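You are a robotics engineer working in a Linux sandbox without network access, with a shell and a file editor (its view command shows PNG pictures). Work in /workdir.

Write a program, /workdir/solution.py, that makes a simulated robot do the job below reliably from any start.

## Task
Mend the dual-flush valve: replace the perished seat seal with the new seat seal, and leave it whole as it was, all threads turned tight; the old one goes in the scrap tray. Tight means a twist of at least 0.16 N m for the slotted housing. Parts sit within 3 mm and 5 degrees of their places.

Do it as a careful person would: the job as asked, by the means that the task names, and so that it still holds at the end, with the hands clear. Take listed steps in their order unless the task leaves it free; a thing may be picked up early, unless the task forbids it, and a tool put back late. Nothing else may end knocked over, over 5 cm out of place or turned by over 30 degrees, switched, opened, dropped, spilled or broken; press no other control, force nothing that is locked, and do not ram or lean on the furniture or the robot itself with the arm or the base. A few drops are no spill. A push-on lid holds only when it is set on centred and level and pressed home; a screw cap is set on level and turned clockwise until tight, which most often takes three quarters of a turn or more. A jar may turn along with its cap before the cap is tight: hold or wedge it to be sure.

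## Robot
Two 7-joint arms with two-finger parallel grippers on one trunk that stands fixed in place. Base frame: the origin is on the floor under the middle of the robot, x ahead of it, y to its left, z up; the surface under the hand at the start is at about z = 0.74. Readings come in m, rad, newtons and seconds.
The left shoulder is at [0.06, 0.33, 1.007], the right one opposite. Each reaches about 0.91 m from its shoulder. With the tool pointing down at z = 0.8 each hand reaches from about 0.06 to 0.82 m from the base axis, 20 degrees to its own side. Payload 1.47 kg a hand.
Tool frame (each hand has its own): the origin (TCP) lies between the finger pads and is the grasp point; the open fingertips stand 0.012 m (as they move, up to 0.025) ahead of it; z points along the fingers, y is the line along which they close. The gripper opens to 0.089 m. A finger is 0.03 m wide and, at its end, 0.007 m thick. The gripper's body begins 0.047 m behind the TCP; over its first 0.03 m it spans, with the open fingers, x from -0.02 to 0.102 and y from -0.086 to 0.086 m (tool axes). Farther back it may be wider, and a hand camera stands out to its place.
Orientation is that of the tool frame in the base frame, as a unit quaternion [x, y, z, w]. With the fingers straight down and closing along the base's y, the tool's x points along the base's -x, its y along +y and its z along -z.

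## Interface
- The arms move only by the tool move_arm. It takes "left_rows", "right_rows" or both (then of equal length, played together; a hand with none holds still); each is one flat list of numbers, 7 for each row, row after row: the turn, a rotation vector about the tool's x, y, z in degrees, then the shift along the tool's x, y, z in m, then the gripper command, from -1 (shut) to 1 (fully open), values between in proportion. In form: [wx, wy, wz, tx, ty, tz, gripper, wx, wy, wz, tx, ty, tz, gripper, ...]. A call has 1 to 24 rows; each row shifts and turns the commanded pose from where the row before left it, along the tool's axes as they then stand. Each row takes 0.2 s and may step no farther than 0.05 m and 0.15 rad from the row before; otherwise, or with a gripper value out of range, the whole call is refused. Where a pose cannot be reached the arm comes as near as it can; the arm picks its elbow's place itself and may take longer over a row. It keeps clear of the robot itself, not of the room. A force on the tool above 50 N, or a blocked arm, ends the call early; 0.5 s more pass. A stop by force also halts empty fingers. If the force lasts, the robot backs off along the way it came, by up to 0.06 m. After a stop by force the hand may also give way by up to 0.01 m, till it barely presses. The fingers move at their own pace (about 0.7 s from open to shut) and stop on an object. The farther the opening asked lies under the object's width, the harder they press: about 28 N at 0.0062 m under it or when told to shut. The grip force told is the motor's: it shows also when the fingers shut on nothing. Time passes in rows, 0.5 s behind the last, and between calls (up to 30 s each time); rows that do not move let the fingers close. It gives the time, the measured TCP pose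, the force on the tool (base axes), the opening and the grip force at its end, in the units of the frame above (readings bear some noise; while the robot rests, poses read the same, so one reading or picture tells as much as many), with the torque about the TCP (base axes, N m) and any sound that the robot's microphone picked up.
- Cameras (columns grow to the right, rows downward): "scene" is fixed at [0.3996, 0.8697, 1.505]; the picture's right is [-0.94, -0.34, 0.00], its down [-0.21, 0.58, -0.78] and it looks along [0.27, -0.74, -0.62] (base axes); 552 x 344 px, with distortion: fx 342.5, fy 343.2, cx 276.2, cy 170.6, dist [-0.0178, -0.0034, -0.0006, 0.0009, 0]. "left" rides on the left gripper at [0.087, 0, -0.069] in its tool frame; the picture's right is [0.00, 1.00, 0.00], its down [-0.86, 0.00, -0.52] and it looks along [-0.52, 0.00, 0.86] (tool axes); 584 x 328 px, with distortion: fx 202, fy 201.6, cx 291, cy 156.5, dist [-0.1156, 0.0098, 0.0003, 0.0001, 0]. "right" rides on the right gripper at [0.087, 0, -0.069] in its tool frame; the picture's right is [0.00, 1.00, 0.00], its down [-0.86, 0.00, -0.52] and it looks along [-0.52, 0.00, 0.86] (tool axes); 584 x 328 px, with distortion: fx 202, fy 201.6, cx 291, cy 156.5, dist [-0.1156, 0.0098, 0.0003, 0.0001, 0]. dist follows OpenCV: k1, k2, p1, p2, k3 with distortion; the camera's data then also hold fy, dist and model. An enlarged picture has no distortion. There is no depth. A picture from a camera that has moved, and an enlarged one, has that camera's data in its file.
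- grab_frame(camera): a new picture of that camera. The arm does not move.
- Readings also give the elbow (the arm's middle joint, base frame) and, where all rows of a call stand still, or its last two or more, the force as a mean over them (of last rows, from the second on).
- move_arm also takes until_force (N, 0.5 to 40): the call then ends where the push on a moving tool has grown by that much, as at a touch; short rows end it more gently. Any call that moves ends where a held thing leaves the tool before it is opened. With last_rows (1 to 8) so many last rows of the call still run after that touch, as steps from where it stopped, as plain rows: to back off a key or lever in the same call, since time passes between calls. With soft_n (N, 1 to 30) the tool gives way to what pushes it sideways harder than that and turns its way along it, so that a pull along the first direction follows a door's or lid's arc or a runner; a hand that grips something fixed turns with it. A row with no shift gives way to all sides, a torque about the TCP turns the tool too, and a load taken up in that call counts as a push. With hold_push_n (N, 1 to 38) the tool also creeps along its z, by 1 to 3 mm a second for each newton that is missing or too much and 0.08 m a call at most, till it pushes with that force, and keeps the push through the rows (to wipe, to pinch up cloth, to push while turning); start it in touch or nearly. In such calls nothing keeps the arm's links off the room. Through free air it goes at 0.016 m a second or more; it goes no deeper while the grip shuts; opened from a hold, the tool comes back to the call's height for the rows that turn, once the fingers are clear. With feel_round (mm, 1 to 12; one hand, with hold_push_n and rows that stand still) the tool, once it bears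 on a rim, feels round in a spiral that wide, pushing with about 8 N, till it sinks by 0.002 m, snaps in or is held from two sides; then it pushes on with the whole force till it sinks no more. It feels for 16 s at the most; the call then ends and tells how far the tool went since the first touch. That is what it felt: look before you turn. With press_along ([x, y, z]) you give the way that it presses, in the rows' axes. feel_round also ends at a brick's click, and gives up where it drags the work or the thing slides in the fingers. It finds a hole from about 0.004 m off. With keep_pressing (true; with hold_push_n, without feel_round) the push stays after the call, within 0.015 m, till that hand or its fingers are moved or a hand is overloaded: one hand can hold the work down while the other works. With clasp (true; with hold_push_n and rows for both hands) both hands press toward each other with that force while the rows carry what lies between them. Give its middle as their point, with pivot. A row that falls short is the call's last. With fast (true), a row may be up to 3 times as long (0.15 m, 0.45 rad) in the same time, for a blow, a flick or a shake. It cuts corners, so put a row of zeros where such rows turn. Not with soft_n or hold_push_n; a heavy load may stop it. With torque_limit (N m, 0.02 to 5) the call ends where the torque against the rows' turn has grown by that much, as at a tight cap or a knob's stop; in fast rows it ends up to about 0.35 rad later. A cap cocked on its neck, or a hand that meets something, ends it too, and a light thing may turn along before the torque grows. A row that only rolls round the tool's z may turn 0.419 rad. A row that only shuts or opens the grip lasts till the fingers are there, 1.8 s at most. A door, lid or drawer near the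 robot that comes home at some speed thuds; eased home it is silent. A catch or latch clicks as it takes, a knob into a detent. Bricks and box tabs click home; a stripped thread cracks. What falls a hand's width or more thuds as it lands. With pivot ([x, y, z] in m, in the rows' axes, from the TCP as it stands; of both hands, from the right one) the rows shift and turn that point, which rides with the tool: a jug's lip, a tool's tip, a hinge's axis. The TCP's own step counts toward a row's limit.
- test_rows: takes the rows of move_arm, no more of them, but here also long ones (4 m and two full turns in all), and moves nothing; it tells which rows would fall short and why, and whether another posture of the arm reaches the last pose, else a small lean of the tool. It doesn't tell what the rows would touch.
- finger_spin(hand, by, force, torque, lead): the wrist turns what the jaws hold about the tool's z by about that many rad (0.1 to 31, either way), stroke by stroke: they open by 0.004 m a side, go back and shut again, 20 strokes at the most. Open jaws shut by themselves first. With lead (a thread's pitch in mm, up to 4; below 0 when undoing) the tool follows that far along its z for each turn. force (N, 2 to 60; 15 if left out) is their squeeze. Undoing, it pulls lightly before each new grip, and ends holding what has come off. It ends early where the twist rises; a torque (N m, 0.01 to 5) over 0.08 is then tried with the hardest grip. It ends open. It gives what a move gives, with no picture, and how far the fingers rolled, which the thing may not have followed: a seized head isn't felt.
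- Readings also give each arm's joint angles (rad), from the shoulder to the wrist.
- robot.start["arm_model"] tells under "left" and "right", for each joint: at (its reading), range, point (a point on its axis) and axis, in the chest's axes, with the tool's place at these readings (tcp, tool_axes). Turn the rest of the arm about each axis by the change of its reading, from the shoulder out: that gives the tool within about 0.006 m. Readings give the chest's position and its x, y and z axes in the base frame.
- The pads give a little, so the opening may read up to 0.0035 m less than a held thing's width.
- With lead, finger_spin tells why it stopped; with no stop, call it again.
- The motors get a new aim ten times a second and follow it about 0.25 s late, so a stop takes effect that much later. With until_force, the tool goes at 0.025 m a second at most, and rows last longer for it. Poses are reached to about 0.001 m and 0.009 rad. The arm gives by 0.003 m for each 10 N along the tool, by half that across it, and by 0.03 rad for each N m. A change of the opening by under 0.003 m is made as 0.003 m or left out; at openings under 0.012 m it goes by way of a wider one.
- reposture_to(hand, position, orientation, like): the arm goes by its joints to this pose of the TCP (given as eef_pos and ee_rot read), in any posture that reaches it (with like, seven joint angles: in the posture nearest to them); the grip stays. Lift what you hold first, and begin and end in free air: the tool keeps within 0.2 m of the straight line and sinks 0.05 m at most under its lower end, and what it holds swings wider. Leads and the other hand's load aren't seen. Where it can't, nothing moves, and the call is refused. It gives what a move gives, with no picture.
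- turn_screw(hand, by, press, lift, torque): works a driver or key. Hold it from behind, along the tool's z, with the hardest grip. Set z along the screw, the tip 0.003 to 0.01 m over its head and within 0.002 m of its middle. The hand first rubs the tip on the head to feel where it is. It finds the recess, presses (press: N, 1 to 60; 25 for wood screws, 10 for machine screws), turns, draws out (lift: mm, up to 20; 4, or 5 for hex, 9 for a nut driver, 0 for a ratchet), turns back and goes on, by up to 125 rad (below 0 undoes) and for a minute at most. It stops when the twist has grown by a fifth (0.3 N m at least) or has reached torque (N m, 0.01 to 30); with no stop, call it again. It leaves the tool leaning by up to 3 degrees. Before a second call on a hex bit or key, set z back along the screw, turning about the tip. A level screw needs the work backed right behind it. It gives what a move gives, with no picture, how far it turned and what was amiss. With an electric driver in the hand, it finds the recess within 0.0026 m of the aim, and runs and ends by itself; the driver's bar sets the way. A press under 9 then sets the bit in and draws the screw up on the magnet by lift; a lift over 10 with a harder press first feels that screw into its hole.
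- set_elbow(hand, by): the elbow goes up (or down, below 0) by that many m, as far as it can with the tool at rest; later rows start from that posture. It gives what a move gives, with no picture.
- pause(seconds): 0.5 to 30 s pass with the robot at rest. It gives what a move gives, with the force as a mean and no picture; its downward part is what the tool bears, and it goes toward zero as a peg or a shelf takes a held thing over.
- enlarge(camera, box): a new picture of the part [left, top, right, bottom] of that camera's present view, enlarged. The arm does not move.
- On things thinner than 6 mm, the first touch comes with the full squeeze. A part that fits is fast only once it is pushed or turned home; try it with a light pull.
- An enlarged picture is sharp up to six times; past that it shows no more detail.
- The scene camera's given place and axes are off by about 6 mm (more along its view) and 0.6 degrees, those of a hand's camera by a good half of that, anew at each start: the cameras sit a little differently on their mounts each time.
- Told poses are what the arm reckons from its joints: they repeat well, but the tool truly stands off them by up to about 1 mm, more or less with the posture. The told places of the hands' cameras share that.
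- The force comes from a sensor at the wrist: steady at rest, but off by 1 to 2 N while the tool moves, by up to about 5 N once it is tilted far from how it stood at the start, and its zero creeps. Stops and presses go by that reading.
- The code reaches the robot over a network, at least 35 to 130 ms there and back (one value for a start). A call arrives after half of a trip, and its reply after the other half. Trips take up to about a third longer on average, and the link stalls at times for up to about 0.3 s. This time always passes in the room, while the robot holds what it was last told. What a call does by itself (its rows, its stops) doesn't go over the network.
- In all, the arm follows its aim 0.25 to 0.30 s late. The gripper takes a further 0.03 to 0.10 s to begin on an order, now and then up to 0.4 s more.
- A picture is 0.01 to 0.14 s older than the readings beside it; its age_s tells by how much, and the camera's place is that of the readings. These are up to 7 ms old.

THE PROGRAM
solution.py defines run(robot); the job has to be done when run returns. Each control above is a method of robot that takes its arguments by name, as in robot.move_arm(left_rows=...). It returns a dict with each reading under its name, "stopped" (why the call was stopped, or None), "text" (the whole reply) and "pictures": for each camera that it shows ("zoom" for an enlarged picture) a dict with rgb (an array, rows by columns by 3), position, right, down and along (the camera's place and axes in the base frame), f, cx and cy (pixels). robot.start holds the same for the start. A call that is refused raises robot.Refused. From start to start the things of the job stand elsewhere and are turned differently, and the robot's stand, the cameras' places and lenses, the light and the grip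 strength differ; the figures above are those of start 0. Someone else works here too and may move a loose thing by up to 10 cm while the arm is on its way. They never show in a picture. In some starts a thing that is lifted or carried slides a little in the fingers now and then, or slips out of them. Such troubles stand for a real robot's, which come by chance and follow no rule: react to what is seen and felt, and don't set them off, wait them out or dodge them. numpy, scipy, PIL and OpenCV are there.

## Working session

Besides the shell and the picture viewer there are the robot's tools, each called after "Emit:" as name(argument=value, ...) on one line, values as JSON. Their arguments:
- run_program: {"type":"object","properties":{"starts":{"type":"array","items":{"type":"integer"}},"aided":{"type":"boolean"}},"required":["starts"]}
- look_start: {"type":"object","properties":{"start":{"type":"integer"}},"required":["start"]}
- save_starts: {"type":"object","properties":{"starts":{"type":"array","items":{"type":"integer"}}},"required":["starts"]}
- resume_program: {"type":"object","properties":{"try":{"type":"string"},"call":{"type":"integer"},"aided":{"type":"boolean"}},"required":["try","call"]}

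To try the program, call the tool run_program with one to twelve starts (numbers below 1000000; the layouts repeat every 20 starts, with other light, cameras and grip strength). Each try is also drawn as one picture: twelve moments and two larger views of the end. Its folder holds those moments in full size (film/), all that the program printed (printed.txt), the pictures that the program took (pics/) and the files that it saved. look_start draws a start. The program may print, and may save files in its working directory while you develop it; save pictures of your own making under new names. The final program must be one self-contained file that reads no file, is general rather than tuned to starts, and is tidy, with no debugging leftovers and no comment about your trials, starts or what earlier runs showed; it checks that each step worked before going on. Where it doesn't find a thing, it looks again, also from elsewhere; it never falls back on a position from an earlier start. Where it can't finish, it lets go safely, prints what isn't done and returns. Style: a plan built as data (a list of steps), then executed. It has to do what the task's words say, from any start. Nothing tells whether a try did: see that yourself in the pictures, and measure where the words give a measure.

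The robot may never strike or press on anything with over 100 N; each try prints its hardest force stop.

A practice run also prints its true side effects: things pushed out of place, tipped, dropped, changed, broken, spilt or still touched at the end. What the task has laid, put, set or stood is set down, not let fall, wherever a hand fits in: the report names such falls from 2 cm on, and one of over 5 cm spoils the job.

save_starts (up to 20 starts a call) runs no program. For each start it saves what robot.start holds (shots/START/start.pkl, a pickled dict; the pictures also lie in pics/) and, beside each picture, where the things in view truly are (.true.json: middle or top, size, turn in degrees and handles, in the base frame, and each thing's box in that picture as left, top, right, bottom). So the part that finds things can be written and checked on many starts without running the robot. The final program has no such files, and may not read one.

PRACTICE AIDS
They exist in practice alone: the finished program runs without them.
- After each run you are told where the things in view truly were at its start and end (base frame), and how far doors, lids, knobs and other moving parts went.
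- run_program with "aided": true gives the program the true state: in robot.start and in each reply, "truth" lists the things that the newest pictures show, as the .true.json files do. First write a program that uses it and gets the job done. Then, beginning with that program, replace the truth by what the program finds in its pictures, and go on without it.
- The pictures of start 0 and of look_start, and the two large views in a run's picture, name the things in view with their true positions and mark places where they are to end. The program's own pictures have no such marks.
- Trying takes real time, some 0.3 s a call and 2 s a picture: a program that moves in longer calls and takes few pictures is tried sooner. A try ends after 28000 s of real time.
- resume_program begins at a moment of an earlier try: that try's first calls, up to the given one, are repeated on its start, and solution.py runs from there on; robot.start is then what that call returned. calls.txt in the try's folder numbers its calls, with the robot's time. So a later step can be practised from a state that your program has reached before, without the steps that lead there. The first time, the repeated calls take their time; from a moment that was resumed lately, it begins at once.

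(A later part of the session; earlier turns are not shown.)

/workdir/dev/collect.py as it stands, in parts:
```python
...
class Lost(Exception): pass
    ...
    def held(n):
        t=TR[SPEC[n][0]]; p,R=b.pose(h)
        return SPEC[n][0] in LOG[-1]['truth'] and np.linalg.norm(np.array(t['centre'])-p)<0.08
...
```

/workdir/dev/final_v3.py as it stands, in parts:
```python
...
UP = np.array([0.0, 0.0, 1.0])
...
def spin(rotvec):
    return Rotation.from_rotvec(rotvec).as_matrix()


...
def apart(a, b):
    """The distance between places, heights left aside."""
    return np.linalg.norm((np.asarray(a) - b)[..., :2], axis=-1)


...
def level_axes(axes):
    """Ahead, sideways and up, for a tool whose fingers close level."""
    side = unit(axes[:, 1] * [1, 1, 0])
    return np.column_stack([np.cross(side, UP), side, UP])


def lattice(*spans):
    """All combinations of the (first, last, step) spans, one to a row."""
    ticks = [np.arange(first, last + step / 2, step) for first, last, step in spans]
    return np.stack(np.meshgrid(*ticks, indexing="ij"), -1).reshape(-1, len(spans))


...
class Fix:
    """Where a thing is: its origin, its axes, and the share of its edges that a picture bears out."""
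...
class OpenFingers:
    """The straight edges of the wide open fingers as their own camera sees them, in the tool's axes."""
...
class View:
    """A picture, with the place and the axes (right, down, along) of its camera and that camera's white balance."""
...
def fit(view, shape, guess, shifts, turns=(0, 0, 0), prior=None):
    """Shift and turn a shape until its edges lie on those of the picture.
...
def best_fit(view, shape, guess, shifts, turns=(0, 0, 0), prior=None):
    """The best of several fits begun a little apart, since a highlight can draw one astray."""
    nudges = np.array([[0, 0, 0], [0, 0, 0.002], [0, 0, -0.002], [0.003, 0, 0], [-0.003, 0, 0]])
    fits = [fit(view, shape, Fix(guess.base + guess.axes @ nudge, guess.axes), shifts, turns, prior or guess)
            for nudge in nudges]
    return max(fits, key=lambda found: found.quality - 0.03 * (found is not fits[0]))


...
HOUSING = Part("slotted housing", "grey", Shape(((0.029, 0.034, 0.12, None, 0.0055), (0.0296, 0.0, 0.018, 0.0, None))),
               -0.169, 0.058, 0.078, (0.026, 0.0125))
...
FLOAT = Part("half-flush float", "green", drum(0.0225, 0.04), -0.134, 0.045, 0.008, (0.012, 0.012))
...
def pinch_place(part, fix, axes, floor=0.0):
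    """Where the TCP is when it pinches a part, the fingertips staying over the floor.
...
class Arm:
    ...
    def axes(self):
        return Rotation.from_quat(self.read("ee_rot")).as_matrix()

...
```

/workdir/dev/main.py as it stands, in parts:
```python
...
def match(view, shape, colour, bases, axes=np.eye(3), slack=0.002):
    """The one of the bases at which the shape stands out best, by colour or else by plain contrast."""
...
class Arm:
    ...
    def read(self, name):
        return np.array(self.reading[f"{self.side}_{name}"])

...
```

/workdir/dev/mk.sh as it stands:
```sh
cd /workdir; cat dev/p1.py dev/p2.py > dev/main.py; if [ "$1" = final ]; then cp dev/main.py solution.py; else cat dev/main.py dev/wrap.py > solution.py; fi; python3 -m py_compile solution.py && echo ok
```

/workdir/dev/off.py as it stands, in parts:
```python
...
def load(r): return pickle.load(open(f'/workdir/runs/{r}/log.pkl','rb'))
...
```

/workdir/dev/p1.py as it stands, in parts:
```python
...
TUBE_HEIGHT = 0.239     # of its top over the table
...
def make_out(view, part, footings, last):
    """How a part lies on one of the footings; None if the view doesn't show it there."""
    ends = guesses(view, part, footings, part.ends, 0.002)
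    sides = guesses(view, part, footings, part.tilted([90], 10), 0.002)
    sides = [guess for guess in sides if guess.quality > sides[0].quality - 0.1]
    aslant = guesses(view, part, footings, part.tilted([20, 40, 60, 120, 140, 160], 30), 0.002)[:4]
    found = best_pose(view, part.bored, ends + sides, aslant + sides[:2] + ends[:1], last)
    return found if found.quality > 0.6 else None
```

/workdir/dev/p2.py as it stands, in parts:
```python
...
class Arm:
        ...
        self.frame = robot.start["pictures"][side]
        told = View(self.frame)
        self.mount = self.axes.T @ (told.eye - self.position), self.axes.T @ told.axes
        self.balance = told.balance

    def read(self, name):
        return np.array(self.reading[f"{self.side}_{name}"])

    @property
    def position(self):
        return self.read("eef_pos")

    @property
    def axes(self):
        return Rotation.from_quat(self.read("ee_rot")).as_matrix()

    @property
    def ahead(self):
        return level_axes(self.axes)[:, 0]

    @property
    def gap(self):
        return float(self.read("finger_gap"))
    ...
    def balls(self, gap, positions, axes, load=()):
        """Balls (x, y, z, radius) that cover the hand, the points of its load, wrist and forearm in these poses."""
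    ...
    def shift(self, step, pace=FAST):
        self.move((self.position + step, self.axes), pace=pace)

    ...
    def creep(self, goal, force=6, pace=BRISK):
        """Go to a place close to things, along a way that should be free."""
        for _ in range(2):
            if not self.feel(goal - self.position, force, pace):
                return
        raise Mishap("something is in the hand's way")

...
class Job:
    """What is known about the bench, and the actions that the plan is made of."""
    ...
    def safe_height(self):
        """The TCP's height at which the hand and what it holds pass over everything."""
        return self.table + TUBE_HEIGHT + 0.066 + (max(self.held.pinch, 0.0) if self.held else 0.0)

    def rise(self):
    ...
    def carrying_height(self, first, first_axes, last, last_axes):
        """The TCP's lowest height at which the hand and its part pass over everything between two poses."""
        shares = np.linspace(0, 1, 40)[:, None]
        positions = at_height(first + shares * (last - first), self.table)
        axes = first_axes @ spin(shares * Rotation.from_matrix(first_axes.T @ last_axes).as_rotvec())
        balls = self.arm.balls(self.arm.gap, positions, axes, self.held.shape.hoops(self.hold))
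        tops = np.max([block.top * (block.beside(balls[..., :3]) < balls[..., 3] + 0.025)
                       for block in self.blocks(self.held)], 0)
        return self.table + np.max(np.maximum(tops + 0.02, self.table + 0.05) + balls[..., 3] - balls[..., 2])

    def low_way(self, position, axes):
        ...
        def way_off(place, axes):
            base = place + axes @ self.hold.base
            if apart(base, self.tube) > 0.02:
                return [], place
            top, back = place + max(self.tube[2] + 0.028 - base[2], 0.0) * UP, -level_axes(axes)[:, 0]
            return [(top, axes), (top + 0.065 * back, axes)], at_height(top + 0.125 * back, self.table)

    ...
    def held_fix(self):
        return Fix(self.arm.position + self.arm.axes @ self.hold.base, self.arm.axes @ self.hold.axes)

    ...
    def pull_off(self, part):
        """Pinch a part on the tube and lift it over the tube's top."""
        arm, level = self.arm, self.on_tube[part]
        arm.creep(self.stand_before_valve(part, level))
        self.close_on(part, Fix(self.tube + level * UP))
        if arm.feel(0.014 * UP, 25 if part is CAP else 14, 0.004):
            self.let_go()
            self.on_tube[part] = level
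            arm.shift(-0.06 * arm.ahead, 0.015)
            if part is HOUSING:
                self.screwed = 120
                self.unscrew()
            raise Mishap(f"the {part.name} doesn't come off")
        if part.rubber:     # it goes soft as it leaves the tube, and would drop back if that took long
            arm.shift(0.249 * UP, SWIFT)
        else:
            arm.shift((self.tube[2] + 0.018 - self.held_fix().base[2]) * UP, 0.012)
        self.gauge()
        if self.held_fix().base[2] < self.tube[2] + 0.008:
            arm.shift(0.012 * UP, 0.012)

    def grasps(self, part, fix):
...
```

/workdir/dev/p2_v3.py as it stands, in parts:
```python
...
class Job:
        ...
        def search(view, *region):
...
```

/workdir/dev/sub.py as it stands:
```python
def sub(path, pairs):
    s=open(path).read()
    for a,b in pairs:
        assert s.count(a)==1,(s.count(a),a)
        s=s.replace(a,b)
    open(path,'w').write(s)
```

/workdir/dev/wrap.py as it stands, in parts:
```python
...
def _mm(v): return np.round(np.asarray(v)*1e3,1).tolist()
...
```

```bash
cd /workdir; sed -n '/# fit the housing/,/# screw the housing/p' runs/076_start346/dev.txt | cut -c1-200; echo ------; sed -n '/# fit the housing/,/# screw the housing/p' runs/076_start354/dev.txt | cut -c1-200; echo -----; sed -n '/# press on the top/,$p' runs/076_start346/dev.txt | cut -c1-160 | head -30
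```

```text
# fit the housing t=507.0 call=350
  spot slotted h t=511.9 q=0.94 tilt=0.0 err=[-1.8, -1.3, 0.2] T=0 yaw=-26.0
  exam slotted h t=511.9 q=0.80 tilt=0.0 err=[0.1, -0.4, -1.9] T=0 yaw=-26.0
  choose right pick at [-0.14  0.46] d 0.6 lean 42 swing 16 room 86.0 of 136.5 cost 0.0 spent 1
  near slotted h t=522.3 q=0.87 tilt=2.0 err=[0.1, -0.9, -0.9] T=0 yaw=-26.0
  hand slotted h t=531.0 q=0.68 tilt=0.7 err=[-0.1, 0.2, 0.7] T=0 yaw=-26.0
     slide [-2.3, 0.0, 1.4] gap 0.0581 gf 23.8
  lowway 4 bottom [0.05, 0.05, 0.267, 0.267]
  hand slotted h t=537.2 q=0.37 tilt=16.4 err=[11.0, -0.9, 20.7] T=25 yaw=-73.0 ax=-15
     slide [-29.9, 0.5, -1.5] gap 0.0575 gf 23.4
Trouble while trying to fit the housing: the slotted housing doesn't sit right in the fingers
  LOSS slotted housing t 540.3 hand at [-0.025  0.008  0.25 ] now (array([-0.019,  0.008,  0.287]), 25) True
  hand slotted h t=543.2 q=0.41 tilt=13.8 err=[8.6, -0.5, 20.0] T=25 yaw=-73.0
     slide [-29.9, 0.6, -2.2] gap 0.0575 gf 23.3
  choose right lay at [-0.15  0.44] d 0.59 lean 45 swing 16 room 77.6 of 255.6 cost 0.047 spent 1
  lowway 2 bottom [0.056, 0.056]
  choose right lay at [-0.22 -0.33] d 0.48 lean 45 swing 16 room 88.8 of 255.6 cost 0.052 spent 2
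Trouble while getting clear: something is in the hand's way
  LOSS slotted housing t 569.1 hand at [-0.226 -0.31   0.028] now (array([-0.224, -0.311,  0.067]), 25) True
  hand slotted h t=574.7 q=0.43 tilt=36.6 err=[6.2, -1.8, 14.7] T=25 yaw=-117.0 ax=-60
     slide [-4.5, 1.4, -14.3] gap 0.0575 gf 23.4
  choose right lay at [-0.28  0.39] d 0.47 lean -9 swing 84 room 100.4 of 249.0 cost 0.058 spent 3
  mouth g=0.79 q=0.82 shift [-0.6, -1.7, -0.0] err [0.4, 0.1, 0.2]
   ! t=601.7 ['test_rows', 'right hand would fall short: row 1, 2 (row 1: joint 1, 7 at its end (1 is at the shoulder); short by 0.314 m and 0.785 rad; another posture of the arm']
   ! t=605.8 ['reposture_to', '']
  spot slotted h t=606.8 q=0.90 tilt=90.0 err=[-2.0, 0.3, 0.8] T=90 yaw=-122.0 ax=-40
  exam slotted h t=612.4 q=0.96 tilt=90.0 err=[0.3, -1.1, -0.5] T=90 yaw=-122.0 ax=-32
  choose right pick at [-0.29  0.41] d 0.47 lean -48 swing 89 room 67.9 of 239.9 cost 0.05 spent 1
  near slotted h t=621.3 q=0.96 tilt=90.0 err=[0.9, -0.4, 0.5] T=90 yaw=-122.0 ax=-32
  closed gap 0.0575 [1.17, 0.63, -0.56, 1.98, 1.12, 1.37, -2.65]
  lowway 2 bottom [0.15, 0.057]
  choose right lay at [-0.33  0.41] d 0.46 lean 42 swing 16 room 137.1 of 276.9 cost 0.058 spent 1
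  spot slotted h t=646.6 q=0.98 tilt=0.0 err=[1.0, -0.6, 0.2] T=0 yaw=-8.0
  exam slotted h t=646.6 q=0.81 tilt=0.0 err=[1.4, 0.4, -2.1] T=0 yaw=-8.0
  choose right pick at [-0.32  0.42] d 0.47 lean 42 swing 16 room 134.3 of 190.9 cost 0.0 spent 1
  near slotted h t=656.5 q=0.87 tilt=0.0 err=[-0.3, -0.1, 0.6] T=0 yaw=-8.0
  hand slotted h t=664.9 q=0.65 tilt=0.7 err=[-0.2, 0.0, 0.1] T=0 yaw=-8.0
     slide [0.2, -0.4, -0.4] gap 0.0575 gf 23.9
  lowway 4 bottom [0.05, 0.05, 0.267, 0.267]
  hand slotted h t=672.6 q=0.75 tilt=0.9 err=[-0.1, -0.1, 1.0] T=0 yaw=-70.0
     slide [0.5, 0.2, -0.3] gap 0.0575 gf 23.2
Trouble while trying to fit the housing: the slotted housing doesn't go over the tube
  LOSS slotted housing t 707.4 hand at [-0.004  0.001  0.124] now (array([-0.004,  0.001,  0.183]), 0) True
  hand slotted h t=713.1 q=0.73 tilt=1.0 err=[0.4, 0.2, 0.9] T=0 yaw=-70.0
     slide [0.0, 0.1, -0.2] gap 0.0575 gf 23.8
  choose right lay at [-0.32  0.42] d 0.46 lean 44 swing 16 room 135.8 of 271.2 cost 0.058 spent 1
  mouth g=0.72 q=0.87 shift [-0.7, -1.9, -0.0] err [0.3, -0.1, 0.2]
  spot slotted h t=740.5 q=0.97 tilt=0.0 err=[-0.2, -1.8, 0.2] T=0 yaw=-8.0
  exam slotted h t=740.5 q=0.81 tilt=0.0 err=[0.6, -2.0, -1.9] T=0 yaw=-8.0
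  choose right pick at [-0.32  0.42] d 0.47 lean 42 swing 16 room 134.7 of 191.3 cost 0.0 spent 1
  near slotted h t=749.4 q=0.88 tilt=0.0 err=[-0.1, -0.9, 0.5] T=0 yaw=-8.0
  hand slotted h t=757.8 q=0.83 tilt=0.3 err=[0.2, 0.0, 0.6] T=0 yaw=-8.0
     slide [0.3, -0.2, 0.2] gap 0.0575 gf 23.4
  lowway 4 bottom [0.05, 0.05, 0.267, 0.267]
  hand slotted h t=763.9 q=0.78 tilt=1.1 err=[0.6, -0.1, 0.2] T=0 yaw=-70.0
     slide [0.2, -0.1, 0.4] gap 0.0575 gf 24.1
  entry stops 0 right True
  down 3.3 [-0.7 -1.   0.8] stops 2
# screw the housing tight t=790.5 call=530
------
# fit the housing t=492.9 call=332
  spot slotted h t=497.4 q=1.00 tilt=0.0 err=[-2.0, 0.6, -0.6] T=0 yaw=-33.0
  exam slotted h t=497.4 q=0.89 tilt=0.0 err=[-0.9, 0.4, -2.0] T=0 yaw=-33.0
  choose right pick at [-0.32  0.32] d 0.65 lean 42 swing 16 room 124.9 of 185.5 cost 0.0 spent 1
  near slotted h t=507.2 q=0.84 tilt=0.0 err=[-1.5, -0.1, -0.4] T=0 yaw=-33.0
  hand slotted h t=515.8 NONE true=([0.291, 0.279, 0.8], 1) seen=True
     slide [-0.2, 0.7, -0.3] gap 0.0576 gf 26.5
  lowway 4 bottom [0.05, 0.05, 0.267, 0.267]
  hand slotted h t=522.3 q=0.36 tilt=19.8 err=[14.1, 1.5, 27.6] T=23 yaw=-71.0 ax=12
     slide [-25.6, -0.1, 4.8] gap 0.0576 gf 26.3
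Trouble while trying to fit the housing: the slotted housing doesn't sit right in the fingers
  LOSS slotted housing t 525.5 hand at [-0.025 -0.005  0.258] now (array([-0.019, -0.005,  0.287]), 23) True
  choose right lay at [-0.3   0.24] d 0.59 lean -28 swing 132 room 64.0 of 218.8 cost 0.043 spent 1
  mouth g=0.92 q=0.81 shift [0.6, 0.3, 0.0] err [0.6, 0.4, -0.6]
  spot slotted h t=557.8 q=0.99 tilt=90.0 err=[-0.7, 1.0, -0.0] T=90 yaw=-155.0 ax=-60
  exam slotted h t=557.8 q=0.95 tilt=90.0 err=[-1.3, 0.8, -1.2] T=90 yaw=-155.0 ax=-65
   ! t=557.8 ['test_rows', 'right hand would fall short: row 1, 2 (row 1: joint 1, 7 at its end (1 is at the shoulder); short by 0.025 m and 0.262 rad; another posture of the arm']
   ! t=567.0 ['reposture_to', '']
   ! t=567.0 ['test_rows', 'right hand would fall short: row 1 (row 1: joint 6 at its end (1 is at the shoulder); short by 0.02 m and 0.0 rad; another posture of the arm reaches ']
   ! t=567.0 ['test_rows', 'right hand would fall short: row 3, 4 (row 3: joint 5, 7 at its end (1 is at the shoulder); short by 0.026 m and 1.012 rad; another posture of the arm']
   ! t=573.8 ['reposture_to', '']
  choose right pick at [-0.31  0.27] d 0.61 lean -48 swing 132 room 65.2 of 213.8 cost 0.05 spent 2
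  near slotted h t=581.0 q=0.78 tilt=90.0 err=[-4.1, -1.0, -0.3] T=90 yaw=-155.0 ax=114
  closed gap 0.0576 [0.36, 0.78, 0.79, 1.98, 0.96, 0.26, -2.04]
  lowway 2 bottom [0.08, 0.08]
  choose right lay at [-0.29  0.23] d 0.59 lean -48 swing 101 room 38.6 of 253.8 cost 0.051 spent 1
  spot slotted h t=605.4 q=1.00 tilt=90.0 err=[-1.7, -0.7, -0.0] T=90 yaw=-128.0 ax=-40
  exam slotted h t=611.4 q=0.86 tilt=90.0 err=[-2.6, -0.3, -0.7] T=90 yaw=-128.0 ax=-38
  choose right pick at [-0.28  0.23] d 0.58 lean -48 swing 101 room 37.4 of 184.8 cost 0.05 spent 1
  near slotted h t=620.7 q=0.96 tilt=90.0 err=[0.2, -0.7, -0.2] T=90 yaw=-128.0 ax=-38
  closed gap 0.0576 [0.38, 0.83, 0.56, 1.72, 0.57, 0.87, -2.09]
  lowway 2 bottom [0.15, 0.057]
  choose right lay at [-0.25  0.31] d 0.67 lean 42 swing 16 room 92.4 of 221.5 cost 0.04 spent 1
  spot slotted h t=646.2 q=1.00 tilt=0.0 err=[-1.2, -0.2, -0.6] T=0 yaw=-36.0
  exam slotted h t=646.2 q=0.88 tilt=0.0 err=[-0.7, 0.5, -2.6] T=0 yaw=-36.0
  choose right pick at [-0.24  0.32] d 0.68 lean 42 swing 16 room 91.1 of 118.7 cost 0.0 spent 1
  near slotted h t=656.3 q=0.96 tilt=0.0 err=[-0.8, -0.5, -0.3] T=0 yaw=-36.0
  hand slotted h t=665.3 q=0.85 tilt=0.2 err=[-0.6, -0.2, -0.5] T=0 yaw=-36.0
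     slide [-0.3, -0.3, 0.9] gap 0.0576 gf 26.9
  lowway 4 bottom [0.05, 0.05, 0.267, 0.267]
  hand slotted h t=671.5 q=0.92 tilt=0.2 err=[-0.4, -0.4, -0.5] T=1 yaw=-70.0
     slide [0.4, -0.3, -2.6] gap 0.0576 gf 26.8
  entry stops 0 right True
  down 3.3 [3.  0.9 1.4] stops 0
# screw the housing tight t=696.0 call=458
-----
# press on the top cap t=891.4 call=593
  spot top cap t=894.1 q=1.00 tilt=0.0 err=[-1.3, -0.9, 0.2] T=0 yaw=30.0
  exam top cap t=894.1 q=0.93 tilt=0.0 err=[-0.3, -0.6, 0.0] T=0 yaw=30.0
  choose right pick at [-0.08  0.11] d 0.48 lean 42 swing 91 room 7.1 of 11.4 cost 0.0 spent 1
  near top cap t=905.1 q=0.95 tilt=0.0 err=[-0.5, 0.3, 0.5] T=0 yaw=30.0
  hand top cap t=912.2 q=0.76 tilt=0.6 err=[-0.5, 0.1, 0.1] T=0 yaw=30.0
     slide [0.6, 0.1, -0.3] gap 0.0308 gf 23.8
  lowway 4 bottom [0.05, 0.05, 0.267, 0.267]
  hand top cap t=917.9 q=0.83 tilt=0.7 err=[-0.7, 0.2, 0.1] T=0 yaw=91.0
     slide [0.7, 0.1, -0.6] gap 0.0308 gf 23.6
  tubeseen g=1.00 q=0.88 shift [-0.2, -1.5, -0.3] err [0.8, 0.2, -0.1]
  entry stops 2 right True
  down 8.9 [-0.5 -0.6  0.1] stops 2
   ! t=934.8 ['heard: snap']
  seat top cap t=937.9 q=1.00 tilt=0.2 err=[0.8, -0.0, 0.0] T=0 yaw=91.0
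     level -0.2
# take the hands clear t=937.9 call=629
The valve is mended.
```

```bash
cd /workdir; python3 - <<'E'
import glob,re,collections
n=collections.Counter()
for f in sorted(glob.glob('runs/0[4-7]*/dev.txt')):
    L=open(f).read().split('\n')
    if not any(l.startswith('# find the valve') for l in L) or not any(l.startswith('# fit the housing') for l in L): continue
    n['runs']+=1
    step=''
    for i,l in enumerate(L):
        if l.startswith('#'): step=l[2:].split(' t=')[0]
        if l.startswith('  hand') and 'seal' not in l and 'new seat' not in l and 'perished' not in l:
            m=re.search(r'slide \[(.*?)\]',L[i+1]); 
            if not m: continue
            s=eval('['+m.group(1)+']'); e=re.search(r'err=(\[.*?\]) T=(\d+)',l)
            n['g']+=1
            if e:
                er=eval(e.group(1)); T=int(e.group(2))
                if abs(s[2]-er[2])>4.5 or T>4: print(f[5:17],step[:22],l[7:25],'q',l.split('q=')[1][:4],'z',round(s[2]-er[2],1),'x',round(s[0]-er[0],1),'err',er,'T',T)
            elif 'NONE' in l: print(f[5:17],step[:22],l[7:])
print(n)
E
```

```text
043_start80/ fit the ballast ring ballast r t=526.2  q 0.73 z -0.5 x 0.9 err [8.9, -0.7, 5.7] T 23
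043_start80/ fit the ballast ring ballast r t=532.8  q 0.69 z 0.3 x -0.1 err [10.2, -0.8, 5.0] T 23
043_start80/ fit the ballast ring ballast r t=547.0  q 0.67 z 0.9 x 0.1 err [8.7, -0.5, -2.3] T 9
043_start88/ fit the housing slotted h t=527.1  q 0.81 z -5.5 x -0.7 err [-0.7, -0.6, 0.9] T 1
043_start89/ fit the float half-flus t=457.9  q 0.78 z -1.0 x 1.4 err [-0.1, -0.6, 0.1] T 5
044_start102 take off the float half-flus t=319.3  q 0.73 z -0.7 x 0.0 err [-0.1, -0.3, 1.1] T 180
044_start102 take off the lift disc lift disc t=354.5  q 0.91 z -168.0 x -1.6 err [0.8, -0.1, 168.2] T 0
044_start102 take off the lift disc lift disc t=388.3  q 0.94 z 58.7 x 166.4 err [-166.2, 154.1, -59.2] T 0
044_start102 fit the lift disc lift disc t=536.5  q 0.84 z 58.8 x -128.0 err [128.1, 466.1, -58.2] T 0
044_start102 fit the lift disc lift disc t=543.5  q 0.92 z -163.7 x -0.9 err [1.2, -0.3, 164.1] T 0
044_start102 fit the float half-flus t=583.9  q 0.74 z -0.8 x -0.3 err [-0.1, -0.2, 0.8] T 180
044_start102 fit the float half-flus t=614.2  q 0.68 z 0.1 x -0.8 err [-0.0, -0.0, 0.2] T 180
044_start102 fit the float half-flus t=620.0  q 0.76 z 0.3 x -1.1 err [0.6, -0.3, 0.1] T 180
044_start95/ fit the housing slotted h t=1008.1 q 0.89 z -5.2 x -0.6 err [-0.0, -0.4, -0.0] T 0
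044_start96/ fit the housing slotted h t=787.6  q 0.92 z -13.1 x 0.0 err [-0.5, 0.9, 0.8] T 0
044_start96/ fit the housing slotted h t=1087.7 q 0.60 z -24.1 x 1.5 err [-0.4, 0.4, 15.2] T 1
044_start96/ fit the housing slotted h t=1111.0 q 0.93 z -23.7 x 0.7 err [-0.2, 0.5, 0.6] T 0
044_start96/ fit the stop collar stop coll t=1246.2 q 0.91 z -4.8 x 0.0 err [-0.2, -0.2, 0.3] T 180
044_start96/ fit the stop collar stop coll t=1252.7 q 0.88 z -5.1 x -0.6 err [0.5, 0.2, 0.5] T 180
046_start18/ fit the float half-flus t=490.4  q 0.82 z -4.9 x 0.8 err [-0.2, 0.6, 0.1] T 1
046_start73/ fit the housing slotted h t=557.4  q 0.93 z -19.8 x 1.1 err [-1.0, -0.1, 0.6] T 0
046_start73/ fit the housing slotted h t=564.4  q 0.79 z -18.7 x 1.6 err [-0.6, -0.8, -0.5] T 1
046_start97/ take off the float half-flus t=302.2  q 0.81 z 0.2 x -2.4 err [2.2, -3.4, 0.3] T 178
046_start97/ fit the float half-flus t=529.4  q 0.81 z -0.8 x -2.3 err [1.9, -0.6, 0.5] T 180
046_start97/ fit the float half-flus t=535.7  q 0.75 z -0.2 x -1.2 err [1.1, -1.3, -0.1] T 179
048_start110 fit the housing slotted h t=894.6  q 0.90 z -6.8 x 2.0 err [-0.8, -0.3, 1.3] T 1
052_start121 take off the float half-flus t=290.9  q 0.78 z 0.0 x 0.8 err [-0.7, 0.6, 0.2] T 180
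052_start121 take off the lift disc lift disc t=326.1  q 0.91 z -168.2 x 0.2 err [-0.3, 0.9, 168.2] T 0
052_start121 fit the lift disc lift disc t=455.9  q 0.93 z 59.0 x -84.2 err [83.9, 393.4, -58.2] T 0
052_start121 fit the lift disc lift disc t=487.2  q 0.95 z 59.0 x 139.0 err [-138.5, 122.5, -58.5] T 0
052_start121 fit the lift disc lift disc t=492.4  q 0.89 z -164.0 x 0.8 err [-0.1, 0.4, 164.5] T 0
052_start121 fit the float half-flus t=533.4  q 0.81 z -0.7 x 0.0 err [-0.0, 0.2, 1.1] T 180
052_start121 fit the float half-flus t=539.6  q 0.76 z -0.4 x 0.8 err [-0.3, 0.8, 0.8] T 179
052_start128 fit the float half-flus t=920.1  q 0.76 z 0.5 x -0.5 err [0.1, -0.0, 0.3] T 180
052_start128 fit the float half-flus t=926.3  q 0.73 z -0.1 x -0.6 err [0.2, -0.7, 0.8] T 180
055_start147 fit the float half-flus t=815.0  q 0.76 z -0.8 x 0.9 err [-0.7, -0.3, 0.8] T 180
055_start147 fit the float half-flus t=820.3  q 0.77 z -0.4 x 0.2 err [0.2, 0.1, 0.4] T 179
055_start153 fit the housing slotted h t=570.5  q 0.91 z -15.6 x 0.2 err [-0.6, -0.2, 0.2] T 0
055_start153 fit the housing slotted h t=578.8  q 0.83 z -15.4 x 0.5 err [-0.0, 0.0, -0.0] T 1
056_start157 fit the housing slotted h t=727.8  q 0.89 z -6.0 x 0.8 err [-0.4, 0.1, 0.1] T 0
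062_start18/ fit the lift disc lift disc t=398.5  q 0.88 z -1.6 x -0.1 err [0.0, 0.1, 0.2] T 5
062_start18/ fit the lift disc lift disc t=404.2  q 0.90 z -2.0 x -0.8 err [0.9, 0.4, 0.5] T 5
062_start6/d take off the housing slotted h t=146.2  q 0.73 z -14.3 x 0.4 err [-0.4, -0.6, 1.0] T 1
063_start107 take off the housing slotted h t=134.9  q 0.88 z -5.3 x -0.7 err [0.3, 0.5, 1.5] T 0
063_start108 take off the float half-flus t=209.3  q 0.61 z -25.3 x 0.3 err [-0.9, -0.3, 9.8] T 1
065_start202 fit the float half-flus t=431.3  q 0.77 z -6.0 x 1.9 err [-0.1, -1.0, -0.4] T 5
065_start202 fit the float half-flus t=437.3  q 0.81 z -5.8 x 2.8 err [-0.3, -1.3, -0.5] T 5
065_start202 fit the housing slotted h t=602.0  q 0.96 z -12.4 x 1.3 err [0.5, -1.2, 0.5] T 1
065_start211 fit the housing slotted h t=542.9  q 0.80 z -5.8 x 0.9 err [-0.5, 0.0, 1.1] T 1
070_start302 take off the housing slotted h t=133.2  q 0.91 z -12.0 x 0.2 err [-0.3, -1.0, 1.6] T 0
076_start346 fit the housing slotted h t=537.2  q 0.37 z -22.2 x -40.9 err [11.0, -0.9, 20.7] T 25
076_start346 fit the housing slotted h t=543.2  q 0.41 z -22.2 x -38.5 err [8.6, -0.5, 20.0] T 25
076_start346 fit the housing slotted h t=574.7  q 0.43 z -29.0 x -10.7 err [6.2, -1.8, 14.7] T 25
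076_start348 take off the housing slotted h t=141.5  q 0.85 z -13.9 x -0.2 err [0.0, 0.3, -0.1] T 1
076_start348 fit the housing slotted h t=576.8  q 0.89 z -5.6 x -0.9 err [-0.1, 0.4, 0.2] T 1
076_start354 fit the housing slotted h t=515.8 NONE true=([0.291, 0.279, 0.8], 1) seen=True
076_start354 fit the housing slotted h t=522.3  q 0.36 z -22.8 x -39.7 err [14.1, 1.5, 27.6] T 23
Counter({'g': 2591, 'runs': 137})
```

```bash
cd /workdir; python3 - <<'E'
import glob,re,collections,numpy as np
R=[]
for f in sorted(glob.glob('runs/0[6-7]*/dev.txt')):
    L=open(f).read().split('\n'); step=''
    for i,l in enumerate(L):
        if l.startswith('#'): step=l[2:].split(' t=')[0]
        m=re.match(r'  hand slotted h t=\S+ q=(\S+) tilt=(\S+) err=(\[.*?\]) T=(\d+)',l)
        if m: R.append((float(m.group(1)),float(m.group(2)),*eval(m.group(3)),int(m.group(4)),f,step))
A=np.array([r[:6] for r in R]); print(len(A)); ok=A[:,5]<5
print(np.percentile(A[ok],[0,1,5,50,95,99,100],axis=0).round(2))
for r in R:
    if r[5]<5 and (abs(r[2])>1.6 or abs(r[4])>3 or r[1]>2.5): print(r)
E
cat dev/sub.py; ls dev/*.py | tr '\n' ' '
```

```text
222
[[ 0.61  0.   -1.6  -2.4  -0.8   0.  ]
 [ 0.63  0.1  -1.28 -1.68 -0.58  0.  ]
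 [ 0.68  0.1  -1.   -1.2  -0.2   0.  ]
 [ 0.82  0.5   0.1  -0.1   0.7   0.  ]
 [ 0.92  1.11  0.8   0.9   1.5   1.  ]
 [ 0.96  1.48  1.    1.38  1.6   1.  ]
 [ 1.    1.8   1.1   1.9   1.9   2.  ]]
def sub(path, pairs):
    s=open(path).read()
    for a,b in pairs:
        assert s.count(a)==1,(s.count(a),a)
        s=s.replace(a,b)
    open(path,'w').write(s)
dev/br.py dev/br2.py dev/br3.py dev/br4.py dev/br5.py dev/br6.py dev/cache.py dev/calls.py dev/cl.py dev/collect.py dev/e1.py dev/e10.py dev/e11.py dev/e2.py dev/e3.py dev/e4.py dev/e5.py dev/e6.py dev/e7.py dev/e8.py dev/e9.py dev/ep.py dev/ex1.py dev/ex2.py dev/fa.py dev/fb.py dev/fc.py dev/final_v1.py dev/final_v2.py dev/final_v3.py dev/fixt.py dev/fk.py dev/fl.py dev/g1.py dev/jo.py dev/joints.py dev/lib.py dev/lm.py dev/logmont.py dev/main.py dev/mkr.py dev/mkx.py dev/mont.py dev/moved.py dev/ns.py dev/off.py dev/p1.py dev/p1_v1.py dev/p1_v10.py dev/p1_v11.py dev/p1_v12.py dev/p1_v12a.py dev/p1_v2.py dev/p1_v3.py dev/p1_v5.py dev/p1_v6.py dev/p1_v7.py dev/p1_v8.py dev/p1_v9.py dev/p2.py dev/p2_v1.py dev/p2_v10.py dev/p2_v11.py dev/p2_v12.py dev/p2_v12a.py dev/p2_v2.py dev/p2_v3.py dev/p2_v4.py dev/p2_v5.py dev/p2_v6.py dev/p2_v7.py dev/p2_v8.py dev/p2_v9.py dev/rs.py dev/rs2.py dev/seat.py dev/sl.py dev/slides.py dev/sm.py dev/snap.py dev/snd.py dev/st.py dev/sub.py dev/t1.py dev/t10.py dev/t11.py dev/t12.py dev/t13.py dev/t14.py dev/t15.py dev/t2.py dev/t3.py dev/t4.py dev/t5.py dev/t6.py dev/t7.py dev/t8.py dev/t9.py dev/tp.py dev/tq.py dev/tr.py dev/v1.py dev/v2.py dev/v3.py dev/v4.py dev/v5.py dev/v6.py dev/v7.py dev/v8.py dev/vis.py dev/wb1.py dev/wb2.py dev/wb3.py dev/wrap.py dev/x1.py dev/x10.py dev/x11.py dev/x2.py dev/x3.py dev/x4.py dev/x5.py dev/x6.py dev/x7.py dev/x8.py dev/x9.py dev/xh.py dev/y1.py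 dev/z1.py dev/z2.py dev/z3.py dev/z4.py 
```

```bash
cd /workdir; cat > dev/g510.py <<'E'
import sys,json,importlib.util,numpy as np,cv2
from PIL import Image
spec=importlib.util.spec_from_file_location('S','/workdir/dev/final_v3.py'); S=importlib.util.module_from_spec(spec); sys.modules['S']=S; spec.loader.exec_module(S)
globals().update({k:v for k,v in vars(S).items() if not k.startswith('__')})
D='/workdir/runs/072_start510/pics/'
def pic(n):
    j=json.load(open(D+n+'.json')); j['rgb']=np.array(Image.open(D+n+'.png').convert('RGB')); return j
p0=pic('000_right'); print({k:v for k,v in p0.items() if k!='rgb'})
told=View(p0); A0=np.diag([-1.,1,-1]); meye=np.array([0.087,0,-0.069]); maxes=A0.T@told.axes
view=View(pic('013_zoom'),meye,maxes,told.balance); fingers=OpenFingers()
shifts = lattice((-0.0105, 0.0105, 0.0015), (-0.0105, 0.0105, 0.0015), (-0.015, 0.015, 0.0025)) @ maxes.T
guess = match(view, fingers, None, shifts, slack=0.001)
found = fit(view, fingers, guess, [0.005] * 3, [0.35] * 3, Fix(np.zeros(3))); print(found.quality,found.base)
mount = found.axes.T @ (meye - found.base), found.axes.T @ maxes
def pose(p):
    v=View(p); ax=v.axes@maxes.T; return v.eye-ax@meye,ax
class A: pass
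for n in ('399_zoom','403_zoom','413_zoom','451_zoom','455_zoom'):
    p=pic(n); pos,ax=pose(p); v=View(p,pos+ax@mount[0],ax@mount[1],told.balance); F=level_axes(ax)
    base=pos-(pinch_place(HOUSING,Fix(np.zeros(3)),ax,-1))
    part=HOUSING; expected=Fix(base,F); pivot=pos+0.015*ax[:,2]; play=([0.0018, 0.0004, 0.006], [0.5, 5, 0])
    print(n,pos.round(4))
    for tip in (0,-8,8):
        turn = spin(math.radians(tip) * ax[:, 1])
        prior = Fix(pivot + turn @ (expected.base - pivot), turn @ expected.axes)
        grid = prior.base + lattice((0, 0, 1), (0, 0, 1), (-0.016, 0.010, 0.0005))
        g = match(v, part.shape, None, grid, prior.axes, 0.0012)
        f = best_fit(v, part.shape, g, *play, prior)
        print('  ',tip,round(g.quality,2),((g.base-base)@F*1e3).round(1),round(f.quality,2),((f.base-base)@F*1e3).round(1),round(f.tilt,1),f.base.round(4))
E
python3 dev/g510.py
```

```text
{'position': [0.2201, -0.244, 1.3109], 'right': [-0.0023, 1.0, 0.0006], 'down': [0.8561, 0.0016, 0.5168], 'along': [0.5168, 0.0017, -0.8561], 'f': 202.0, 'cx': 291.0, 'cy': 156.5, 'fy': 201.6, 'dist': [-0.1156, 0.0098, 0.0003, 0.0001, 0], 'model': 'radial', 'age_s': 0.04}
0.9228941388947877 [-0.00261599  0.00115295  0.00238889]
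399_zoom [0.3401 0.1675 0.8749]
   0 0.87 [0. 0. 0.] 0.82 [-0.1 -0.1  0.2] 0.2 [0.3424 0.1696 0.7709]
   -8 0.55 [13.  0.  3.] 0.39 [12.9  0.   3.5] 6.4 [0.3516 0.1789 0.7742]
   8 0.38 [-12.9  -0.   -0.7] 0.34 [-12.9  -0.   -0.2] 9.4 [0.3332 0.1607 0.7705]
403_zoom [ 0.657  -0.1894  1.0977]
   0 0.84 [ 0.   0.  -0.8] 0.84 [ 0.6 -0.   0.2] 0.2 [ 0.6611 -0.1894  0.9937]
   -8 0.61 [13.   0.   2.7] 0.46 [13.2 -0.1  3.6] 7.6 [ 0.6736 -0.1901  0.9971]
   8 0.57 [-12.9  -0.   -1.2] 0.43 [-12.5   0.   -0.4] 9.7 [ 0.6479 -0.1888  0.9931]
413_zoom [ 0.6598 -0.1894  1.1238]
   0 0.72 [ 0.  0. -1.] 0.89 [ 1.  -0.1 -1.5] 0.3 [ 0.6641 -0.1896  1.0181]
   -8 0.62 [13.   0.   1.5] 0.5 [13.4 -0.1  1.9] 7.6 [ 0.6766 -0.1902  1.0216]
   8 0.47 [-12.9  -0.   -5. ] 0.47 [-13.5  -0.   -2.8] 9.2 [ 0.6497 -0.1889  1.0168]
451_zoom [ 0.458  -0.5675  0.8755]
   0 0.88 [ 0.   0.  -0.5] 0.87 [-0.4 -0.2 -0.4] 0.2 [ 0.4598 -0.5697  0.771 ]
   -8 0.45 [ 13.   -0.  -13.3] 0.34 [ 13.7  -0.1 -12.4] 10.0 [ 0.4695 -0.58    0.7589]
   8 0.39 [-12.9   0.   -2.4] 0.37 [-13.2  -0.   -1. ] 9.6 [ 0.4512 -0.5603  0.7703]
455_zoom [ 0.6569 -0.1901  1.0982]
   0 0.84 [ 0.   0.  -0.7] 0.93 [ 0.1  0.  -0.3] 0.3 [ 0.6604 -0.1902  0.9937]
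   -8 0.54 [13.   0.   2.7] 0.48 [12.6 -0.1  3.2] 7.7 [ 0.6729 -0.1909  0.9972]
   8 0.56 [-12.9  -0.   -1.4] 0.38 [-12.1   0.   -0.8] 8.7 [ 0.6482 -0.1896  0.9933]
```

```bash
cd /workdir; cat > solution.py <<'E'
import numpy as np
from scipy.spatial.transform import Rotation
def show(r):
    A=Rotation.from_quat(r["right_ee_rot"]).as_matrix()
    print(r["t"],r["right_eef_pos"],A[:,2].round(4),r["right_joint angles"],r["right_contact_force"]); return A
def run(robot):
    A=show(robot.start)
    r=robot.grab_frame(camera="scene"); print([(t['name'],t.get('centre'),t.get('tilt')) for t in r.get("truth") if 'hous' in t['name']])
    for k in range(2):
        d=np.array([0,0,-0.0025])@A
        r=robot.move_arm(right_rows=[0,0,0,*map(float,d),-1]*22,until_force=6); show(r)
E
```

```text
(no output)
```

Emit:
resume_program(try="072_start510", call=358, aided=true)

```text
start 510: the program ran to its end; ended at 555 s after 3 calls; force stops 0; side effects: dv housing is still touched; picture: runs/077_start510/film.png
truly, at the start (base frame, m): new seat seal middle [0.651, 0.123, 0.76], turned -93.0 degrees; stop collar middle [0.66, -0.19, 0.934], turned -90.0 degrees; slotted housing middle [0.66, -0.19, 0.865], turned -90.0 degrees; top cap middle [0.66, -0.19, 0.974], turned -90.0 degrees; scrap top [0.672, -0.462, 0.744], turned -83.0 degrees
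truly, at the end (base frame, m): new seat seal middle [0.659, -0.19, 0.825], turned -118.0 degrees; lift disc middle [0.661, -0.19, 0.837], turned -90.0 degrees; half-flush float middle [0.66, -0.189, 0.865], turned -71.0 degrees; ballast ring middle [0.659, -0.19, 0.891], turned -90.0 degrees; stop collar middle [0.522, -0.349, 0.749], turned -105.0 degrees; slotted housing middle [0.661, -0.19, 0.939], turned -73.0 degrees; perished seat seal middle [0.664, -0.462, 0.748], turned -111.0 degrees; scrap top [0.673, -0.462, 0.744], turned -83.0 degrees; repair stand middle [0.66, -0.19, 0.859], turned -90.0 degrees; dual-flush valve leaflet middle [0.947, -0.159, 0.873], turned -91.0 degrees; scrap tray middle [0.673, -0.462, 0.757], turned -83.0 degrees; new seal board middle [0.64, 0.123, 0.75], turned -93.0 degrees
544.4 [0.6565, -0.1887, 1.0966] [ 0.665  -0.028  -0.7463] [1.011, 0.867, -1.599, 1.21, -2.049, -1.117, -0.272] [-0.2, -0.1, -1.1]
[('slotted housing', [0.661, -0.189, 1.052], 0)]
549.6 [0.6558, -0.1892, 1.0404] [ 0.665  -0.028  -0.7463] [1.115, 0.867, -1.56, 1.443, -2.021, -0.956, -0.375] [-0.5, -0.6, -1.2]
554.7 [0.6565, -0.1891, 0.9846] [ 0.665  -0.028  -0.7463] [1.157, 0.864, -1.484, 1.606, -1.963, -0.808, -0.478] [-0.6, 0.0, -0.9]
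```

```bash
cd /workdir; sh dev/mk.sh final; cat > dev/gw.py <<'E'
import sys,glob,pickle,importlib.util,numpy as np
from multiprocessing import Pool
spec=importlib.util.spec_from_file_location('S','/workdir/dev/final_v3.py'); S=importlib.util.module_from_spec(spec); sys.modules['S']=S; spec.loader.exec_module(S)
globals().update({k:v for k,v in vars(S).items() if not k.startswith('__')})
def one(f):
    out=[]
    try: L=pickle.load(open(f,'rb'))
    except Exception: return out
    for e in L:
        if e['tag']!='gauge': continue
        part=HOUSING if 'housing' in e['step'] else FLOAT if 'float' in e['step'] else None
        if not part or part.name not in e['truth'] or 'balance' not in e: continue
        t=e['truth'][part.name]; pos,ax=e['pose']
        if min(t['tilt'],180-t['tilt'])>6 or abs(e['gap']-part.width)>0.003 or abs(ax[2,2]+0.743)>0.03: continue
        v=View(e['pic'],pos+ax@e['mount'][0],ax@e['mount'][1],e['balance']); F=level_axes(ax)
        base=pos-(pinch_place(part,Fix(np.zeros(3)),ax,-1)); true=np.array(t['centre'])-part.shape.height/2*UP
        if apart(base,true)>0.01: continue
        prior=Fix(base,F); r=[]
        for lo in (-0.016,-(part.shape.height-part.pinch)):
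            grid = prior.base + lattice((0, 0, 1), (0, 0, 1), (lo, 0.010, 0.0005))
            g = match(v, part.shape, None if part.grey else part.colour, grid, prior.axes, 0.0012)
            for pr in (prior,Fix(g.base,F))[:1+(lo<-0.02)]:
                fx = best_fit(v, part.shape, g, [0.0018, 0.0004, 0.006], [0.5, 5, 0], pr)
                er=(fx.base-true)@F*1e3; r+= [g.quality,fx.quality,er[0],er[2]]
        out.append((f[14:27],part.name[:5],e['t'],(true-base)[2]*1e3,*r))
    return out
if __name__=='__main__':
    R=sum(Pool(8).map(one,sorted(glob.glob('/workdir/runs/0[4-7]*/log.pkl'))),[]); pickle.dump(R,open('/tmp/gw.pkl','wb')); print(len(R))
    for r in R:
        if r[3]<-10 or abs(r[7])>2.5 or abs(r[11])>2.5 or abs(r[15])>2.5: print(r[:3],np.round(r[3:],2).tolist())
    for n in('slott','half-'):
        A=np.array([r[3:] for r in R if r[1]==n and r[3]>-10]); print(n,len(A),A.std(0).round(2),A.mean(0).round(2))
E
nproc; time python3 dev/gw.py
```

```text
ok
2
434
('062_start6/lo', 'slott', 146.2) [-14.34, 0.77, 0.73, -0.33, 1.0, 0.77, 0.73, -0.33, 1.0, 0.77, 0.73, -0.35, 0.99]
('063_start1083', 'half-', 209.3) [-25.25, 0.29, 0.58, -1.72, 9.75, 0.56, 0.84, -1.84, 1.58, 0.56, 0.82, -0.87, 0.53]
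('065_start202/', 'slott', 602.0) [-12.43, 0.89, 0.94, 1.67, 0.54, 0.89, 0.94, 1.67, 0.54, 0.89, 0.94, 1.65, 0.53]
('070_start302/', 'slott', 133.2) [-11.95, 0.93, 0.94, -0.59, 1.58, 0.93, 0.94, -0.59, 1.58, 0.93, 0.94, -0.6, 1.56]
('076_start348/', 'slott', 141.5) [-13.95, 0.92, 0.89, 0.55, -0.09, 0.92, 0.89, 0.55, -0.09, 0.92, 0.89, 0.53, -0.11]
('076_start354/', 'slott', 515.8) [-29.94, 0.43, 0.43, -1.67, 19.32, 0.52, 0.6, -0.88, -0.72, 0.52, 0.55, -1.16, -0.93]
slott 214 [1.02 0.08 0.07 0.64 0.51 0.08 0.07 0.64 0.51 0.08 0.07 0.64 0.51] [-0.65  0.82  0.81 -0.38  0.67  0.82  0.81 -0.38  0.67  0.82  0.81 -0.38
  0.67]
half- 214 [0.87 0.06 0.04 0.48 0.51 0.06 0.04 0.48 0.51 0.06 0.04 0.48 0.51] [-0.39  0.55  0.76  0.    0.61  0.55  0.76  0.    0.61  0.55  0.76  0.
  0.61]
real	1m5.595s
user	1m36.670s
sys	0m6.865s
```

```bash
cd /workdir; python3 - <<'E'
import sys; sys.path.insert(0,'dev')
from sub import sub
sub('dev/p1.py',[('''    @property
    def grey(self):''','''    @property
    def slack(self):
        """How far it may slide down in the fingers and still be held."""
        return max(self.shape.height - self.pinch, 0.016)

    @property
    def grey(self):'''),
('''    return found if found.quality > 0.6 else None
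''','''    return found if found.quality > 0.6 else None

''')])
sub('dev/p2.py',[
('''        return self.table + TUBE_HEIGHT + 0.066 + (max(self.held.pinch, 0.0) if self.held else 0.0)
''','''        hang = max(self.held.pinch, self.arm.position[2] - 0.028 - self.held_fix().base[2], 0.0) if self.held else 0.0
        return self.table + TUBE_HEIGHT + 0.066 + hang
'''),
('''        return self.table + np.max(np.maximum(tops + 0.02, self.table + 0.05) + balls[..., 3] - balls[..., 2])
''','''        lowest = np.maximum(tops + self.held.slack + 0.004, self.table + 0.05)
        return self.table + np.max(lowest + balls[..., 3] - balls[..., 2])
'''),
('self.tube[2] + 0.028 - base[2]','self.tube[2] + 0.038 - base[2]'),
('(-0.016, 0.010, 0.0005)','(-part.slack, 0.010, 0.0005)'),
('''        if self.held_fix().base[2] < self.tube[2] + 0.008:
            arm.shift(0.012 * UP, 0.012)
''','''        slid = self.tube[2] + 0.018 - self.held_fix().base[2]
        if slid > 0.01:
            arm.shift(slid * UP, 0.012)
'''),
])
E
tail -5 dev/p1.py | cat -A | cut -c1-80; head -3 dev/p2.py; cat dev/mkz.sh
cat > dev/z5.py <<'E'

# ---- harness: tall parts hang lower than the program believes
_co=Job.close_on; _ga=Job.gauge; _rng=np.random.default_rng(int(_time.time()*1e3)%100000); _skip=[0]
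def _co2(j,part,fix):
    if part in (HOUSING,FLOAT) and fix.tilt<10:
        d=_rng.uniform(0.02,0.031) if part is HOUSING else _rng.uniform(0.016,0.025)
        on=part in j.on_tube; j.arm.creep(j.arm.position+d*UP); fix=Fix(fix.base+d*UP,fix.axes)
        _skip[0]=(not on) and _rng.random()<0.5; print('  SLID',part.name,_mm(d),'unseen' if _skip[0] else 'seen')
    return _co(j,part,fix)
def _ga2(j):
    if _skip[0]: _skip[0]=0; return None
    return _ga(j)
Job.close_on=_co2; Job.gauge=_ga2
E
sh dev/mk.sh; cat dev/z5.py >> solution.py; python3 -m py_compile solution.py; awk 'length>120' dev/p1.py dev/p2.py
```

```text
    sides = [guess for guess in sides if guess.quality > sides[0].quality - 0.1]
    aslant = guesses(view, part, footings, part.tilted([20, 40, 60, 120, 140, 16
    found = best_pose(view, part.bored, ends + sides, aslant + sides[:2] + ends[
    return found if found.quality > 0.6 else None$
$

# ---------------------------------------------------------------- pinching

cd /workdir; cat dev/p1.py dev/p2.py dev/wrap.py > solution.py; echo "$2" >> solution.py; cat dev/$1 >> solution.py; python3 -m py_compile solution.py && echo ok
ok
```

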